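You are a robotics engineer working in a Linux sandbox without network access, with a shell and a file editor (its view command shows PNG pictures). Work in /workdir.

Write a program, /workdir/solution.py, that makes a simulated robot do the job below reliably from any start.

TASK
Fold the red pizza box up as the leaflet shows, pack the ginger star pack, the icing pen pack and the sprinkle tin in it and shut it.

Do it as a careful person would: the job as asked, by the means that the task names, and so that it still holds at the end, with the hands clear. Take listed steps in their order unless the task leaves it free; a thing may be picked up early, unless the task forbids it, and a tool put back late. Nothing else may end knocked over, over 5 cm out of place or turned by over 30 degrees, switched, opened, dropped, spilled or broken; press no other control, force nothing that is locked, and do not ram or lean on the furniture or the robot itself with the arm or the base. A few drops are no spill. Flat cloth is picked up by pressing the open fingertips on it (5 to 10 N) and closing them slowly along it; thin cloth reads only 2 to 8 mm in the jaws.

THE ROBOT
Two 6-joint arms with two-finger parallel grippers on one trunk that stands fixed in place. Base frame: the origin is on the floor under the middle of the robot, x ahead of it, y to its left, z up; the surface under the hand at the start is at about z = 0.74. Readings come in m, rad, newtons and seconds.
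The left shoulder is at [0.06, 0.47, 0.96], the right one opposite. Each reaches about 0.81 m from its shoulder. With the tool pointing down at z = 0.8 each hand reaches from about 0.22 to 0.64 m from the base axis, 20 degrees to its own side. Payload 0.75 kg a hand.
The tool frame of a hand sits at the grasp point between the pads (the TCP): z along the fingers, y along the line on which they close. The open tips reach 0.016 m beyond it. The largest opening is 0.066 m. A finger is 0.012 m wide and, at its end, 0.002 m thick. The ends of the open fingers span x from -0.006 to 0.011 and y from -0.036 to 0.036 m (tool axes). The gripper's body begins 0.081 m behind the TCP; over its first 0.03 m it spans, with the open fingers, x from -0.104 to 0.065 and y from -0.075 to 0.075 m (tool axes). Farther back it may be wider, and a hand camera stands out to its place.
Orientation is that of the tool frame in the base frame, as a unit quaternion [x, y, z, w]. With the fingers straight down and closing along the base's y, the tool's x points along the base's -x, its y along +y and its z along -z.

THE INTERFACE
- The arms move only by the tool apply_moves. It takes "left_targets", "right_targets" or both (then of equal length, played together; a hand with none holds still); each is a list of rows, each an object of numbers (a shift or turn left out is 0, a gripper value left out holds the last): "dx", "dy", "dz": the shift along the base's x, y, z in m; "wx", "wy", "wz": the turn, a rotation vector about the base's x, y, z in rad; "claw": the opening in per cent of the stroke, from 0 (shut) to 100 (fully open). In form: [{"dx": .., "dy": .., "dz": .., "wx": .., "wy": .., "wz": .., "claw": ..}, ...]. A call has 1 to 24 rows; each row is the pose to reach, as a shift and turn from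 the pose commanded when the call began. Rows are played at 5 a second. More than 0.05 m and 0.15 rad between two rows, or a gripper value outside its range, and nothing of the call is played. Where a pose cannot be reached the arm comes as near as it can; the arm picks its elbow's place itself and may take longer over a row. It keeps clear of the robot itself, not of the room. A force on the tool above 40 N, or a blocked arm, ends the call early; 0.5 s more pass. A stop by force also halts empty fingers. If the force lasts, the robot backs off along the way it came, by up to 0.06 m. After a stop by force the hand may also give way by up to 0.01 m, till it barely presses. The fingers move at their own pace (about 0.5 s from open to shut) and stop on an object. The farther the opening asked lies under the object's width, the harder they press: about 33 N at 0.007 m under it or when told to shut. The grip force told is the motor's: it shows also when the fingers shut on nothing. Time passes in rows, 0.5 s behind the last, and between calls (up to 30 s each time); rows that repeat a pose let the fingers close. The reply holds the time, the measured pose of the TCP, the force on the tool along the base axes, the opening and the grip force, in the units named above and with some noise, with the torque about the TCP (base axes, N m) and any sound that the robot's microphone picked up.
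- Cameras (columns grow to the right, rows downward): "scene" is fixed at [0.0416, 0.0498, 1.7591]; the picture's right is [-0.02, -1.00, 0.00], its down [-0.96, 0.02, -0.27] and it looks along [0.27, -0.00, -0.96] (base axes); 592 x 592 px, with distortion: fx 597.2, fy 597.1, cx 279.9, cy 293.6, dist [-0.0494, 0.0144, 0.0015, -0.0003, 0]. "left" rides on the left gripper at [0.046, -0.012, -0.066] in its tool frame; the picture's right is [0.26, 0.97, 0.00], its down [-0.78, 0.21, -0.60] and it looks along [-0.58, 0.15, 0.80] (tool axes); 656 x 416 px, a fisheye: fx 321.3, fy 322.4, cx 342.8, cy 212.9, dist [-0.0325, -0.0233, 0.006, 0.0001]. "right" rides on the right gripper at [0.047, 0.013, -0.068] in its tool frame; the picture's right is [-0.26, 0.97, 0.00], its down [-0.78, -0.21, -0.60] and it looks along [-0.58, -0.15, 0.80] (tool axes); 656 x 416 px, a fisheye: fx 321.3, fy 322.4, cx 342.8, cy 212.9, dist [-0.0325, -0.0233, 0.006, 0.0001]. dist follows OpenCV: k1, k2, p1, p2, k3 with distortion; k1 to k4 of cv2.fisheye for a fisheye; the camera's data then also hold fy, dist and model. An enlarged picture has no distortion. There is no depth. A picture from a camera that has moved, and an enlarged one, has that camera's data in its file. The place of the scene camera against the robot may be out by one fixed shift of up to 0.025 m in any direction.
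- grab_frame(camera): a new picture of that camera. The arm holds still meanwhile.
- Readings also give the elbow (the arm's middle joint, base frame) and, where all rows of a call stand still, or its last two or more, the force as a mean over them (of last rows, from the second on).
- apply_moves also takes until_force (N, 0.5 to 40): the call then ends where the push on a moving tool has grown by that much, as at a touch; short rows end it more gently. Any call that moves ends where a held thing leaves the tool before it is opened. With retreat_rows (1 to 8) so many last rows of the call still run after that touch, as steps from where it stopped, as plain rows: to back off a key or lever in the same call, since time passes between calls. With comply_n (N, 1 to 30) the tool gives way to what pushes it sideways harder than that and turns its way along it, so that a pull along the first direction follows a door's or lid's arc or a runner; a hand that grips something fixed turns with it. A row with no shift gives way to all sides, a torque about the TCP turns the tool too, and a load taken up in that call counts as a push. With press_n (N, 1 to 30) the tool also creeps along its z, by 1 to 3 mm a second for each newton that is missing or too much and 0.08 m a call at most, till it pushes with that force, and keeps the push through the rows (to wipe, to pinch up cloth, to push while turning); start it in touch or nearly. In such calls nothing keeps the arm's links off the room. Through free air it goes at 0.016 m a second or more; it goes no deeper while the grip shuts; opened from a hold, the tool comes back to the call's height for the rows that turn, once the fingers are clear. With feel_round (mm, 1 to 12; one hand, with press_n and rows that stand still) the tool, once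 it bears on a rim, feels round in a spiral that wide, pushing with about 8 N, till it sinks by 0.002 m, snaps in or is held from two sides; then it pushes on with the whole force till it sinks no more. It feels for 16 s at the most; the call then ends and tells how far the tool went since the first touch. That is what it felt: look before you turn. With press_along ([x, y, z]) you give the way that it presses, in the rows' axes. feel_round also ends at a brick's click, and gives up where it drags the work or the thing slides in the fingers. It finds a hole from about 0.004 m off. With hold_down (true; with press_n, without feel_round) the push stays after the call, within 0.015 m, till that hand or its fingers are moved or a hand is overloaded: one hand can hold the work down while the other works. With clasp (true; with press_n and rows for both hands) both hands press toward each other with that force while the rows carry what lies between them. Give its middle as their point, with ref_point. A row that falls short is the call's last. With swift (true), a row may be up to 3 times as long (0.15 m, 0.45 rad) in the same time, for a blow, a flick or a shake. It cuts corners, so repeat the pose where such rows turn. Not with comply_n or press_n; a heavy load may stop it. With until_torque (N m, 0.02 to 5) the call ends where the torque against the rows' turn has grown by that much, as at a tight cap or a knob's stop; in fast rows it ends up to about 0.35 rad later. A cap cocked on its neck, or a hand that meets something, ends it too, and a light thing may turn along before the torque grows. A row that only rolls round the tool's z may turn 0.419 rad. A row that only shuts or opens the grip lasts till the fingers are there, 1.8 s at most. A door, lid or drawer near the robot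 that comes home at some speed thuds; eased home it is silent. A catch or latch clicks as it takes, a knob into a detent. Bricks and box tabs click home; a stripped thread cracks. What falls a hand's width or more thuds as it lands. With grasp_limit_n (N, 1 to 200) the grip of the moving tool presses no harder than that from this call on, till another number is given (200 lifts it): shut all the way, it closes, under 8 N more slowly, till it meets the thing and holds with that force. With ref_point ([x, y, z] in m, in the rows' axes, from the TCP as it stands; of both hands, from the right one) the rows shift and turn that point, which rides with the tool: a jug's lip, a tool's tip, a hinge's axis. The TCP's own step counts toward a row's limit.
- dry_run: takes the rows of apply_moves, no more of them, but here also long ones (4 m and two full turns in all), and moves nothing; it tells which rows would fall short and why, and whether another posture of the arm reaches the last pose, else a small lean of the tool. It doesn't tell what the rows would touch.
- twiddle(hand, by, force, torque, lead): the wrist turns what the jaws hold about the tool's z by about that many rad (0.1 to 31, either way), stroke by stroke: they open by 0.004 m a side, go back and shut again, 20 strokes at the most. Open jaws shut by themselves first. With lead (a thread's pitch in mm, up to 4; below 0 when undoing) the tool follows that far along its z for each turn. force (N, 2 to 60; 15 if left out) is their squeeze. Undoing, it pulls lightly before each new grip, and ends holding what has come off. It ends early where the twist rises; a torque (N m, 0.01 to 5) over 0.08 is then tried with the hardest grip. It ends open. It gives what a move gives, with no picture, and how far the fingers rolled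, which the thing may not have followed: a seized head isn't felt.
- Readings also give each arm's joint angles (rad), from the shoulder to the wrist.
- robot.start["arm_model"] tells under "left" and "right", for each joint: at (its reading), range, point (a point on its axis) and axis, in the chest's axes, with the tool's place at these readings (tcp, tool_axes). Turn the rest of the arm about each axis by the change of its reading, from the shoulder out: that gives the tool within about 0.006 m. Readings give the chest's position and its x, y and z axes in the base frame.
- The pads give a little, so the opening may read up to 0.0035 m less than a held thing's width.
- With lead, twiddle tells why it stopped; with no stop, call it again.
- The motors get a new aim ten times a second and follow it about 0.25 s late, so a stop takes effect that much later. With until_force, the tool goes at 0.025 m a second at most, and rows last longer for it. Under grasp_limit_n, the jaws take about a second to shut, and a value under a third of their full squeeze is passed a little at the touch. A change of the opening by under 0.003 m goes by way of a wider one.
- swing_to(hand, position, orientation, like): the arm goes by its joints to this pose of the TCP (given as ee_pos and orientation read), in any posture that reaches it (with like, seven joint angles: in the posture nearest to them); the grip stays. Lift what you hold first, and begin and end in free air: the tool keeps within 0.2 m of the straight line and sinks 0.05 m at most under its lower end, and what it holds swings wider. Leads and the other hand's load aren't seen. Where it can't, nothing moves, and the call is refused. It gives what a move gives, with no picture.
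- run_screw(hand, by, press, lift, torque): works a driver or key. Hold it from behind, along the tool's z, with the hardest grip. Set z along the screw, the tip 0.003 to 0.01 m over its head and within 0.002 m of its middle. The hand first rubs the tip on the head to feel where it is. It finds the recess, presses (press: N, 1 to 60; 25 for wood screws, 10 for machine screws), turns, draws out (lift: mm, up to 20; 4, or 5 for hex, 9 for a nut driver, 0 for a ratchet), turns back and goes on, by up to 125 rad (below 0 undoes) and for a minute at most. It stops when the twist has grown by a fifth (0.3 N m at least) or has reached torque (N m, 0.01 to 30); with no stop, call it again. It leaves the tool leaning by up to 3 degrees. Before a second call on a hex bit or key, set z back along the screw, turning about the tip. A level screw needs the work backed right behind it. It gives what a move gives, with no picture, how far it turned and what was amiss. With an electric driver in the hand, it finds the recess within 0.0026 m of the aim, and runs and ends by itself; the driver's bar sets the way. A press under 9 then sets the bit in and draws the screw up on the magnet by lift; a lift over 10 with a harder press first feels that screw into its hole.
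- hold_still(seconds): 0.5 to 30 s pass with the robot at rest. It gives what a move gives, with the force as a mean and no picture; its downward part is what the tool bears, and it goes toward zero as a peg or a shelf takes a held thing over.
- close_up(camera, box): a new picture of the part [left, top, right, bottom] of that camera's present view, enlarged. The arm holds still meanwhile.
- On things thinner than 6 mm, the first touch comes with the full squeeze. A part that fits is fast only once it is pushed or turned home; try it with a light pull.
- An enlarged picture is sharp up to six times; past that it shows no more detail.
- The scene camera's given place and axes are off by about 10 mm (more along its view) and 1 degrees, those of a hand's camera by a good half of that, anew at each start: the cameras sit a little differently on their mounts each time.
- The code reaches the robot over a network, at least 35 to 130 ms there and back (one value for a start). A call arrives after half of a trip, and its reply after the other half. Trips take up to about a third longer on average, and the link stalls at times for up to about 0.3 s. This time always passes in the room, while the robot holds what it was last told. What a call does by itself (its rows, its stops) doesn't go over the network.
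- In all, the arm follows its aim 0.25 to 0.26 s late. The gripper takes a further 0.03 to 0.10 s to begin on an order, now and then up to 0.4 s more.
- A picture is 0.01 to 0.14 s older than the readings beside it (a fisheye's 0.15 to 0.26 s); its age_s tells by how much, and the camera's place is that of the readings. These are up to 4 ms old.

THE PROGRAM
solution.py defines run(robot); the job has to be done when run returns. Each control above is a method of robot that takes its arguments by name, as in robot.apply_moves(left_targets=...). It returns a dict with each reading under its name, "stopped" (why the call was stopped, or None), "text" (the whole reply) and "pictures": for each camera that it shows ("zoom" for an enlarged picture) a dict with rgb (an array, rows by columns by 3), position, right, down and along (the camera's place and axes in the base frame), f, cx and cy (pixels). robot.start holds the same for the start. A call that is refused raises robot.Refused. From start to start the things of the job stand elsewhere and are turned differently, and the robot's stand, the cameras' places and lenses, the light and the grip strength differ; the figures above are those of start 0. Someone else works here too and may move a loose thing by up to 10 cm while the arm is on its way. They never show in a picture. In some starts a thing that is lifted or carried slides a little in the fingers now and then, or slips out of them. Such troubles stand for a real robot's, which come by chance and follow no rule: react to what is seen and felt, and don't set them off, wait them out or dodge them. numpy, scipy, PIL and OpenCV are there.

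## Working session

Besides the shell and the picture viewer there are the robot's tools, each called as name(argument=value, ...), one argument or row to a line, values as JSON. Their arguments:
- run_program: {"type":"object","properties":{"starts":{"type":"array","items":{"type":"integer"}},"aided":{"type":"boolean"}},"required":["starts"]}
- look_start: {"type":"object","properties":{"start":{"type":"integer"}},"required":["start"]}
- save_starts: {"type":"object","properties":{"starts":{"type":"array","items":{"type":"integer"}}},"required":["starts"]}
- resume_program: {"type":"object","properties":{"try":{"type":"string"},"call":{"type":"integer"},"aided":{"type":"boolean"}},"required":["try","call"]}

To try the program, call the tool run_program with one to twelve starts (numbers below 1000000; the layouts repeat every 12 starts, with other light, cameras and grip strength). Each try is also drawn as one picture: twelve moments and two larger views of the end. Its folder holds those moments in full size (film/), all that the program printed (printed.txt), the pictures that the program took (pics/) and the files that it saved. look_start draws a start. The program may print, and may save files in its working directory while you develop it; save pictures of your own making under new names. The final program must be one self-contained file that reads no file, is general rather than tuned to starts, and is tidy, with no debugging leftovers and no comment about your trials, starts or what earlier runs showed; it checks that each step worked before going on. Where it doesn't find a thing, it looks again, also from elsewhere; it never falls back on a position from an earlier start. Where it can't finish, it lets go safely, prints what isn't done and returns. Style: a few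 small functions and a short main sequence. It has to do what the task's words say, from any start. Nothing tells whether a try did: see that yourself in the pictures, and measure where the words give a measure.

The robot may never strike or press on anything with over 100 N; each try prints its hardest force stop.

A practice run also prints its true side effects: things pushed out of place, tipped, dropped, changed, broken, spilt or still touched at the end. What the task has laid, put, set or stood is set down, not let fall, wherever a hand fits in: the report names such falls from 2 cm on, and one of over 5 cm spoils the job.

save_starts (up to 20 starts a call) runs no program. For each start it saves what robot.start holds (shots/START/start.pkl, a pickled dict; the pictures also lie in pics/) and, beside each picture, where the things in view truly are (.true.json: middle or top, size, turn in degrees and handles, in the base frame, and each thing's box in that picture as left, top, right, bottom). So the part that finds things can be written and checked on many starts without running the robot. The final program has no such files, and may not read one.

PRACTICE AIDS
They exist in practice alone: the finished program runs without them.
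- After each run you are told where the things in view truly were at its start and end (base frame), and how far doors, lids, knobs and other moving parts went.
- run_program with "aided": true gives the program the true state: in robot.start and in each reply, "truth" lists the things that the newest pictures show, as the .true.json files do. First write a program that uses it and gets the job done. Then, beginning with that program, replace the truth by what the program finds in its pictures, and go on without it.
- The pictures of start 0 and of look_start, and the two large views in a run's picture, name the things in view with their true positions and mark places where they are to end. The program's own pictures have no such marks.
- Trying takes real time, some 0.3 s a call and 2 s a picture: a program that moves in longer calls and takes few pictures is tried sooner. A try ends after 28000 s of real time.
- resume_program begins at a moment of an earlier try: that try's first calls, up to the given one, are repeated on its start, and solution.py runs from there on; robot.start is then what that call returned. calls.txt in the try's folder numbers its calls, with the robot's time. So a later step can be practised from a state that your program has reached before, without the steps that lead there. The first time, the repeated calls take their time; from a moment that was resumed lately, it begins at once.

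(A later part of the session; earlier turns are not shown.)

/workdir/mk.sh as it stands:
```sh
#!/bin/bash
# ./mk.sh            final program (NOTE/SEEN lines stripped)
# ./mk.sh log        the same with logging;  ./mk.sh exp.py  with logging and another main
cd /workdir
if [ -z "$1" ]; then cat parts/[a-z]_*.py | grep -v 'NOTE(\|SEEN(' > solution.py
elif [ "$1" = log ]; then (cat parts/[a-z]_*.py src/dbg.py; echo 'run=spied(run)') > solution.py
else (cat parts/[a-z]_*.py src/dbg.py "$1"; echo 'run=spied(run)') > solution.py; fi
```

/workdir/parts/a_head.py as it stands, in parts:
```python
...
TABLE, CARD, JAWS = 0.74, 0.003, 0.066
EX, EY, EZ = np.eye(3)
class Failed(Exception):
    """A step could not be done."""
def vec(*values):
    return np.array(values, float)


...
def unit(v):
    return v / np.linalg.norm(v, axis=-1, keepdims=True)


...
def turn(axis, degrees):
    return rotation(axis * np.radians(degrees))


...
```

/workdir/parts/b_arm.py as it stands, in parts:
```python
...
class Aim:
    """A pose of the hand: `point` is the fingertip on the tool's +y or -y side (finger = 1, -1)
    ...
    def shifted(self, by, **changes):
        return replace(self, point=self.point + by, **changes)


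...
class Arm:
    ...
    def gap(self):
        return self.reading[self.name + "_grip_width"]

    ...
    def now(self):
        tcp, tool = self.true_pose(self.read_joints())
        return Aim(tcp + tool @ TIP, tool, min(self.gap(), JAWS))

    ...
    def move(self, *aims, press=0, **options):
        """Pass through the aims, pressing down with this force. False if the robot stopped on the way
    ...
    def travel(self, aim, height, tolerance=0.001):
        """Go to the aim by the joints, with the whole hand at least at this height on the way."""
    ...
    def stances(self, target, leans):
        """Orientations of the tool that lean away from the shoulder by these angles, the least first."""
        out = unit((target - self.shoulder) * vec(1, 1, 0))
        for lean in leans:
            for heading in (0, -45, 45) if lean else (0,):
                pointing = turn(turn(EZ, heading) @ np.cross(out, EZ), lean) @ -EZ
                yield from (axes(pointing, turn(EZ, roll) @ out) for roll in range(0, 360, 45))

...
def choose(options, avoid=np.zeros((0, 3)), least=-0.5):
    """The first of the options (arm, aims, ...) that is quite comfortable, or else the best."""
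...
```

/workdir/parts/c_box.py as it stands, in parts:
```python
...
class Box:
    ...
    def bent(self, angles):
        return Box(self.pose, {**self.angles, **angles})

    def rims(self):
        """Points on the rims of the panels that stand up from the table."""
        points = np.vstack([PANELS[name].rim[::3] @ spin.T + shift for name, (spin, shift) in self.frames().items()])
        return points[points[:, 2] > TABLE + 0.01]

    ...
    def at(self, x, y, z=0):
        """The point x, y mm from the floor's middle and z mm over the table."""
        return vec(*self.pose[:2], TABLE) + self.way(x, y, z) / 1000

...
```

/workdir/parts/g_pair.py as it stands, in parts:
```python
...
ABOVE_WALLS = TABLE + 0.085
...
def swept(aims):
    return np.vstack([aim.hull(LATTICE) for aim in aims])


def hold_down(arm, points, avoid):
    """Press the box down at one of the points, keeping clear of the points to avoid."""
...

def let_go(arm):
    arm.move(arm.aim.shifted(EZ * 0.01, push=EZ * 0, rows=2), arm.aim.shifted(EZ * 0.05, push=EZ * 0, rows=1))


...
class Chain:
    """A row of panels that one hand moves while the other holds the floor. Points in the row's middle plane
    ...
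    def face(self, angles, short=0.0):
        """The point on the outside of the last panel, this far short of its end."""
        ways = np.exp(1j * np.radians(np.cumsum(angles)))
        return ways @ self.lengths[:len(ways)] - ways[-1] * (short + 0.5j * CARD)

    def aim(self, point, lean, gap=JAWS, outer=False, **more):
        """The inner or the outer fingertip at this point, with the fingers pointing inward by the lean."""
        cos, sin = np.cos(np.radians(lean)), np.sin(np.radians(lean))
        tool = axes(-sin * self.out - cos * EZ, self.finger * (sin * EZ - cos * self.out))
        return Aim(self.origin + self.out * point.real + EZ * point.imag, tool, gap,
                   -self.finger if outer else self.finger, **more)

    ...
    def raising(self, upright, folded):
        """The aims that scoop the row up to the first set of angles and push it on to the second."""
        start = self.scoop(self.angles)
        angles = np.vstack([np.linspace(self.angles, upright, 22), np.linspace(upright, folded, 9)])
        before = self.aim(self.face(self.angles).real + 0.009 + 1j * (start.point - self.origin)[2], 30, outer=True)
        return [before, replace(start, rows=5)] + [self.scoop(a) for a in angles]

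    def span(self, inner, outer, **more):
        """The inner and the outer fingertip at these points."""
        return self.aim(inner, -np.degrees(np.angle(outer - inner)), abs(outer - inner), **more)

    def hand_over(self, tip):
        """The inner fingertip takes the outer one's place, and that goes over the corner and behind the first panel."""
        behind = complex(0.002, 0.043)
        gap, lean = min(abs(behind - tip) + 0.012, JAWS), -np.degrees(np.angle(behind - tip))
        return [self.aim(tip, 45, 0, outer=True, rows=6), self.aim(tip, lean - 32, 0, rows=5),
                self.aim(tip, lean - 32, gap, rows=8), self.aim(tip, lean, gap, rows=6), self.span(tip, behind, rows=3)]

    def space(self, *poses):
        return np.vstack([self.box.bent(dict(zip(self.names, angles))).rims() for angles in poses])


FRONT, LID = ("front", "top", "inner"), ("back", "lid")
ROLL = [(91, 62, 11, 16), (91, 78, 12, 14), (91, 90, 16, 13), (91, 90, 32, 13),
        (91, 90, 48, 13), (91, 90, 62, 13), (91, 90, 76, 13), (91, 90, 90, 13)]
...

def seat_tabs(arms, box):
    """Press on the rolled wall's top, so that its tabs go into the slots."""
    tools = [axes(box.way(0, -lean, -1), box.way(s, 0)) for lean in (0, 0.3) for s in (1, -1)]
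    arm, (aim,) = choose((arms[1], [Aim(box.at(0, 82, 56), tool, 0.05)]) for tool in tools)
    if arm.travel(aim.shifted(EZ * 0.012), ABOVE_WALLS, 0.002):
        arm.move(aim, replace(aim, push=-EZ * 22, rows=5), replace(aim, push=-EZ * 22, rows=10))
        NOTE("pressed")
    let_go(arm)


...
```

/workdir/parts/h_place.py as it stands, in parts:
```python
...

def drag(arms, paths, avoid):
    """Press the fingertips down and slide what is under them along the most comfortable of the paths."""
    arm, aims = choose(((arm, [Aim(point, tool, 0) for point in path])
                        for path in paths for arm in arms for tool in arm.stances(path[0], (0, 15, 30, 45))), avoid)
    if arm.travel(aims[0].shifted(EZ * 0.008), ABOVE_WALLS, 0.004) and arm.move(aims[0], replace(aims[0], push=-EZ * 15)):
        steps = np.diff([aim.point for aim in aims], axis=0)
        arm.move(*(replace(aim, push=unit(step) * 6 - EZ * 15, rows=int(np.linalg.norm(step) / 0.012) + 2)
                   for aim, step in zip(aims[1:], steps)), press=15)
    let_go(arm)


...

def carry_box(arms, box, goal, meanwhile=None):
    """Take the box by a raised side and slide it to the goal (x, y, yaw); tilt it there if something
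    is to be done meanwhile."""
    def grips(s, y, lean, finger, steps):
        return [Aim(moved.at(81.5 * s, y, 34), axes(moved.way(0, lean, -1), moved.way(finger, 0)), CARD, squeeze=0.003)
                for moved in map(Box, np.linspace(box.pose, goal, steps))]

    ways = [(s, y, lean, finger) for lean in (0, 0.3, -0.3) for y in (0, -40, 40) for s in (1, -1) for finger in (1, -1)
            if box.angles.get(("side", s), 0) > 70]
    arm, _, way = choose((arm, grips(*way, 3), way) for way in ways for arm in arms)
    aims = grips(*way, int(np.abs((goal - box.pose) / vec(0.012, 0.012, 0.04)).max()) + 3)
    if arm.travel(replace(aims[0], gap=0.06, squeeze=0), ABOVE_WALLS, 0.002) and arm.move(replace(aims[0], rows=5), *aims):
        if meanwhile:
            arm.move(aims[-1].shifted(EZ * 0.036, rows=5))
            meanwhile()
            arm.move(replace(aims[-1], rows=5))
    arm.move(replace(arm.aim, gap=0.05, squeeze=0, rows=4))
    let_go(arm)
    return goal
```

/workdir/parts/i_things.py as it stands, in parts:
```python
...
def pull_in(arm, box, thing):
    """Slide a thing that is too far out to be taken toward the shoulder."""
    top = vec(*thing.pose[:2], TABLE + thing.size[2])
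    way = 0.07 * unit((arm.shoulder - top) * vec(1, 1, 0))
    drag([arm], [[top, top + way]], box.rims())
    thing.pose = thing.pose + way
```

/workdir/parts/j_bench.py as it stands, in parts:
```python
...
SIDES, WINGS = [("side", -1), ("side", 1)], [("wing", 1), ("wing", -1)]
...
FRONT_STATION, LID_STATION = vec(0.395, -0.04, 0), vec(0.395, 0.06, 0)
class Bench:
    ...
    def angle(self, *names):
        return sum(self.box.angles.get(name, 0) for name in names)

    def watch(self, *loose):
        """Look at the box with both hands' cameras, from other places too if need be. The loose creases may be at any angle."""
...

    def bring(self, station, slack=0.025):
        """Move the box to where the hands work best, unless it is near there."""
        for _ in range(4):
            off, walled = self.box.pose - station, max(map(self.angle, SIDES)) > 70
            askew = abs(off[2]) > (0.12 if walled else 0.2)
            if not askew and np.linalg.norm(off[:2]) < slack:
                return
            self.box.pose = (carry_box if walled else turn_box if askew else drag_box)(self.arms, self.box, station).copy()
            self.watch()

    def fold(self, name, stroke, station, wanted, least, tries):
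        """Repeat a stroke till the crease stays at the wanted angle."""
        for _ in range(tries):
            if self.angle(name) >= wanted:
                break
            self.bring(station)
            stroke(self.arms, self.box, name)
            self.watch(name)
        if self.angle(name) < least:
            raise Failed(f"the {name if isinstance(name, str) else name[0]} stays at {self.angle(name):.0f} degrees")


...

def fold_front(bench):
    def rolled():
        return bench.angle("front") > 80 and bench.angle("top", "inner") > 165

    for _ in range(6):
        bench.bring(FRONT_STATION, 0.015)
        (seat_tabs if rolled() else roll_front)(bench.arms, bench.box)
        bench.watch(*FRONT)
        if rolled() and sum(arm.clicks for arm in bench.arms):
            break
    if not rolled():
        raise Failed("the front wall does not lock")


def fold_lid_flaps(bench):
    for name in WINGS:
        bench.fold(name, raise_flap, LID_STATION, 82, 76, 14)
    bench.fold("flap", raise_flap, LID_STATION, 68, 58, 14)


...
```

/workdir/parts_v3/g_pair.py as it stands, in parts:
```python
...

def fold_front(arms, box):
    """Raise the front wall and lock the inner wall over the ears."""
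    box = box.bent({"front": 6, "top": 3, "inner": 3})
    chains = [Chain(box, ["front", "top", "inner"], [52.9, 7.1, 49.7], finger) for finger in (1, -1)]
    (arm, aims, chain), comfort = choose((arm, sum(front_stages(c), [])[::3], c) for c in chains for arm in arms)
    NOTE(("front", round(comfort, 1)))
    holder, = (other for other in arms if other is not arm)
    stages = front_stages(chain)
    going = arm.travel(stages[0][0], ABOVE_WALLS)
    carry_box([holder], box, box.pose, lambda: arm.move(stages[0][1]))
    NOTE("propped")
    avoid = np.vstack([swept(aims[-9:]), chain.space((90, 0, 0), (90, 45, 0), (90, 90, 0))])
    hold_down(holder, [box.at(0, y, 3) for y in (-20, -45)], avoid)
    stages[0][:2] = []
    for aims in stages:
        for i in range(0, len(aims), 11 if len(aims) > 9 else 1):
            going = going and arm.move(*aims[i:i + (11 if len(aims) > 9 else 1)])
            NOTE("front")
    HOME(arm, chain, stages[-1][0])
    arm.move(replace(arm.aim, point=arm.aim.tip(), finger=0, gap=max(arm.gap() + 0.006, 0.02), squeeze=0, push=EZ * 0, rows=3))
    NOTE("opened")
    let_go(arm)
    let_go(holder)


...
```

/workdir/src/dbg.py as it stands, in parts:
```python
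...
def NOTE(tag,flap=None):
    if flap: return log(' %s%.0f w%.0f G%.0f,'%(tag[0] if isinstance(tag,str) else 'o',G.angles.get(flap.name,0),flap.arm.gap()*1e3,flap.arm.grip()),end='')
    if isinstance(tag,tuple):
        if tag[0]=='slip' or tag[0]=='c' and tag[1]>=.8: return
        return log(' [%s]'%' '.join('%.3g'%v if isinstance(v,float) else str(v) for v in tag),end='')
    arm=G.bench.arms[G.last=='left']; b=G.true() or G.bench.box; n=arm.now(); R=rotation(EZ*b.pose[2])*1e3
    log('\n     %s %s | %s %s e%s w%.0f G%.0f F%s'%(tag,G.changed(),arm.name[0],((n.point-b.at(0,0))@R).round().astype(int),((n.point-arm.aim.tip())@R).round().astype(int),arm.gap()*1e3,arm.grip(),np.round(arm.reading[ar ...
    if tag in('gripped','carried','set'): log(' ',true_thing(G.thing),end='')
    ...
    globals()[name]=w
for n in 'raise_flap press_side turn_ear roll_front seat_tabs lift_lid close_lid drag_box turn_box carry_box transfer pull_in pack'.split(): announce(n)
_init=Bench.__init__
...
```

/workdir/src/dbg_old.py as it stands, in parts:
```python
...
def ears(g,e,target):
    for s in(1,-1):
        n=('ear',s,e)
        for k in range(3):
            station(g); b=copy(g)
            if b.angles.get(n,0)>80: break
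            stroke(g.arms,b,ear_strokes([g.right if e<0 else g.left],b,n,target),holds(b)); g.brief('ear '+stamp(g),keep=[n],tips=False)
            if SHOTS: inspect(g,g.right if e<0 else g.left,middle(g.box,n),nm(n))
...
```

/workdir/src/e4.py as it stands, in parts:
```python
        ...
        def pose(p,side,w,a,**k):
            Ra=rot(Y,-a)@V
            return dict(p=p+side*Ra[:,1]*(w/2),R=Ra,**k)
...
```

```bash
cd /workdir && python3 - <<'EOF'
def sub(f,a,b):
    s=open(f).read(); assert a in s,(f,a); open(f,'w').write(s.replace(a,b,1))
def cut(f,a,b,new):
    s=open(f).read(); i=s.index(a); j=s.index(b,i); open(f,'w').write(s[:i]+new+s[j:])
f='parts/h_place.py'
cut(f,'def drag(','def carry_box','''def drag(arms, points, way, avoid):
    """Press the fingertips down at one of the points and slide what is under them."""
    arm, (start, end) = choose(((arm, [Aim(point, tool, 0), Aim(point + way, tool, 0)]) for point in points
                                for arm in arms for tool in arm.stances(point, (0, 15, 30, 45))), avoid)
    if arm.travel(start.shifted(EZ * 0.008), ABOVE_WALLS, 0.004) and arm.move(start, replace(start, push=-EZ * 15)):
        arm.move(replace(end, push=unit(way) * 6 - EZ * 15, rows=int(np.linalg.norm(way) / 0.012) + 3), press=15)
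    let_go(arm)


def drag_box(arms, box, goal):
    drag(arms, [box.at(0, y, 3) for y in (-40, 0, 40, -200, 160)], 1.08 * vec(*(goal - box.pose)[:2], 0), box.rims())


''')
sub(f,"    let_go(arm)\n    return goal\n","    let_go(arm)\n")
sub('parts/i_things.py',"drag([arm], [[top, top + way]], box.rims())","drag([arm], [top], way, box.rims())")
f='parts/j_bench.py'
cut(f,'    def bring(','    def fold(','''    def bring(self, station, slack=0.025):
        """Move the box to where the hands work best, unless it is near there. While flat it is not turned."""
        for _ in range(4):
            walled, yaw = max(map(self.angle, SIDES)) > 70, self.box.pose[2]
            goal = station + (0 if walled else vec(max(-0.1 * np.sin(yaw), 0), 0, yaw))
            if abs(yaw - goal[2]) < 0.12 and np.linalg.norm((self.box.pose - goal)[:2]) < slack:
                return
            (carry_box if walled else drag_box)(self.arms, self.box, goal)
            self.box.pose = goal
            self.watch()

''')
cut(f,'def fold_front(','def fold_lid_flaps','''def fold_front(bench):
    """Roll the front wall till it stays upright, and press it till its tabs have clicked."""
    for _ in range(6):
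        bench.bring(FRONT_STATION, 0.015)
        roll_front(bench.arms, bench.box)
        bench.watch(*FRONT)
        if bench.angle("front") > 80:
            seat_tabs(bench.arms, bench.box)
            bench.watch(*FRONT)
        if bench.angle("front") > 80:
            bench.box.angles.update(top=88, inner=92)
            if any(arm.clicks for arm in bench.arms):
                return
    if bench.angle("front") <= 80:
        raise Failed("the front wall does not lock")


''')
f='parts/g_pair.py'
cut(f,'ROLL = [','def seat_tabs','''ROLL = [(55, 10), (62, 11), (70, 12), (78, 12), (85, 13), (92, 14), (92, 24), (92, 36), (90, 48), (90, 62), (90, 76), (90, 90)]


def rolling(chain):
    """The aims that fold first the top and then the inner wall down, with the outer finger behind the front wall."""
    aims = []
    for top, inner in ROLL:
        tip = chain.face([91, top, inner], np.interp(inner, (14, 62), (0.02, 0.017)))
        push = EZ * (7 * np.cos(np.radians(91 + top + inner)) - 1) - chain.out * 2
        aims.append(chain.span(tip, complex(0.001, min(0.043, tip.imag)), squeeze=0.002, rows=3, push=push))
    return aims


def front_path(chain):
    """The aims that raise the front wall, get the outer finger behind it and roll the inner wall over the ears."""
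    if chain.angles[1:].sum() > 70:
        angles = np.linspace(chain.angles[0] - 18, 91, 6)
        return [chain.aim(chain.face([angle], 0.01), 45, outer=True, rows=3) for angle in angles] + rolling(chain)
    hooked = np.maximum([91, 48, 10], chain.angles)
    aims = chain.raising(np.maximum([91, 7, 6], chain.angles), hooked) + chain.hand_over(chain.face(hooked, 0.02))
    return aims[:-14] + [replace(aim, push=-chain.out * 3 - EZ * 4) for aim in aims[-14:]] + rolling(chain)


def squeeze_home(arm, chain, aim):
    """Squeeze the two walls together, rocking the hand till the tabs have got past the floor.
    Then slide the fingers down, which draws the tabs into their slots."""
    def rocking(squeeze, push):
        return [Aim(aim.tip(), turn(np.cross(EZ, chain.out), lean) @ aim.tool, aim.gap, 0, -EZ * push, squeeze, 4)
                for lean in (0, 12, -12, 0)]

    going = arm.move(replace(aim, squeeze=0.009, rows=4))
    NOTE("squeezed")
    for _ in range(3):
        if going and 0.0135 < arm.gap() < 0.026:
            going = arm.move(*rocking(0.009, 0))
            NOTE("rocked")
    for push in 14, 24:
        if going and arm.gap() < 0.0135 and not arm.clicks:
            going = arm.move(*rocking(0.005, push))
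            NOTE("slid")


def roll_front(arms, box):
    """Roll the front wall over the ears. If it lies flat, the box is tilted so that a finger gets under it."""
    flat = Chain(box, FRONT, 1).face([box.angles.get(name, 0) for name in FRONT]).imag < 0.008
    chains = [Chain(box.bent(dict(zip(FRONT, (6, 3, 3)))) if flat else box, FRONT, finger) for finger in (1, -1)]
    arm, _, chain = choose((arms[1], front_path(chain)[::3], chain) for chain in chains)
    aims = front_path(chain)
    going = arm.travel(aims[0], ABOVE_WALLS + 0.04 * (not flat))
    if flat:
        carry_box([arm.other], box, box.pose, lambda: arm.move(aims[1]))
    avoid = np.vstack([swept(aims[-30::3]), chain.space((90, 0, 0), (90, 45, 0), (90, 90, 0))])
    hold_down(arm.other, [box.at(0, y, 3) for y in (-20, -45)], avoid)
    for part in aims[1:-12], aims[-12:-9], aims[-9:-6], aims[-6:-3], aims[-3:]:
        going = going and arm.move(*part)
        NOTE("front")
    if going:
        squeeze_home(arm, chain, aims[-1])
    arm.move(Aim(arm.now().point, arm.aim.tool, min(max(arm.gap() + 0.006, 0.02), JAWS), push=arm.aim.push / 2, rows=3))
    NOTE("opened")
    let_go(arm)
    let_go(arm.other)


''')
sub(f,"rows=5), replace(aim, push=-EZ * 22, rows=10))","rows=5), replace(aim, push=-EZ * 22, rows=30))")
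sub('src/dbg.py',"turn_box ","")
EOF
./mk.sh log && python3 tmp/dry.py 6 | cut -c1-200 | grep -v "^     [a-z]*  *|[^<\[]*$" | grep -v "raise_flap" | head -40
```

```text
began 02:28:44
 => #0 t116 q0.90 462 -6 -22 
drag_box => #1 t138 q0.90 427 -140 -22 
carry_box => #5 t313 q0.90 412 -140 0 
press_side side-
     insist 9  | r [-45  25  27] e[0 0 0] w0 G0 F[0 0 0]
     swept  | r [-45  25  27] e[0 0 0] w0 G0 F[0 0 0] => #9 t457 q0.90 412 -140 0 side-=88
press_side side+
     insist 9  | r [45 25 27] e[0 0 0] w0 G0 F[0 0 0]
     swept  | r [45 25 27] e[0 0 0] w0 G0 F[0 0 0] => #10 t509 q0.90 412 -140 0 side+=88
carry_box => #11 t543 q0.90 395 -40 0 
turn_ear ear+-
     swept  | r [ 76 -44  21] e[0 0 0] w15 G0 F[0 0 0] => #12 t600 q0.90 395 -40 0 ear+-=88
turn_ear ear--
     swept  | r [-76 -44  21] e[0 0 0] w15 G0 F[0 0 0] => #13 t658 q0.90 395 -40 0 ear--=88
turn_ear ear++
     swept  | l [76 44 21] e[0 0 0] w15 G0 F[0 0 0] => #14 t715 q0.90 395 -40 0 ear++=88
turn_ear ear-+
     swept  | l [-76  44  21] e[0 0 0] w15 G0 F[0 0 0] => #15 t758 q0.90 395 -40 0 ear-+=88
roll_frontcarry_box [c 0.5]
     front  | l [ 0 72 60] e[0 0 0] w45 G0 F[0 0 0]
     front  | l [ 0 69 53] e[0 0 0] w42 G7 F[0 0 0]
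     front  | l [ 0 69 46] e[0 0 0] w38 G7 F[0 0 0] <NEAR 7>
     front  | l [ 0 72 31] e[0 0 0] w31 G7 F[0 0 0] <NEAR 12>
     front  | l [ 0 83 22] e[0 0 0] w10 G7 F[0 0 0] <NEAR 12>
     squeezed  | l [ 0 83 22] e[0 0 0] w10 G31 F[0 0 0] <NEAR 12>
     slid  | l [ 0 83 22] e[0 0 0] w10 G17 F[0 0 0] <NEAR 12>
     slid  | l [ 0 83 22] e[0 0 0] w10 G17 F[0 0 0] <NEAR 12>
     opened  | l [ 0 83 22] e[0 0 0] w20 G0 F[0 0 0] <NEAR 12> => #16 t836 q0.90 395 -40 0 front=40 top=20 inner=6
roll_front [c 0.5]
     front  | l [ 0 72 60] e[0 0 0] w45 G0 F[0 0 0]
     front  | l [ 0 69 53] e[0 0 0] w42 G7 F[0 0 0]
     front  | l [ 0 69 46] e[0 0 0] w38 G7 F[0 0 0] <NEAR 7>
     front  | l [ 0 72 31] e[0 0 0] w31 G7 F[0 0 0] <NEAR 12>
     front  | l [ 0 83 22] e[0 0 0] w10 G7 F[0 0 0] <NEAR 12>
     squeezed  | l [ 0 83 22] e[0 0 0] w10 G31 F[0 0 0] <NEAR 12>
     slid  | l [ 0 83 22] e[0 0 0] w10 G17 F[0 0 0] <NEAR 12>
     slid  | l [ 0 83 22] e[0 0 0] w10 G17 F[0 0 0] <NEAR 12>
     opened  | l [ 0 83 22] e[0 0 0] w20 G0 F[0 0 0] <NEAR 12> => #17 t899 q0.90 395 -40 0 front=52 top=56 inner=35
roll_front [c 0.5]
```

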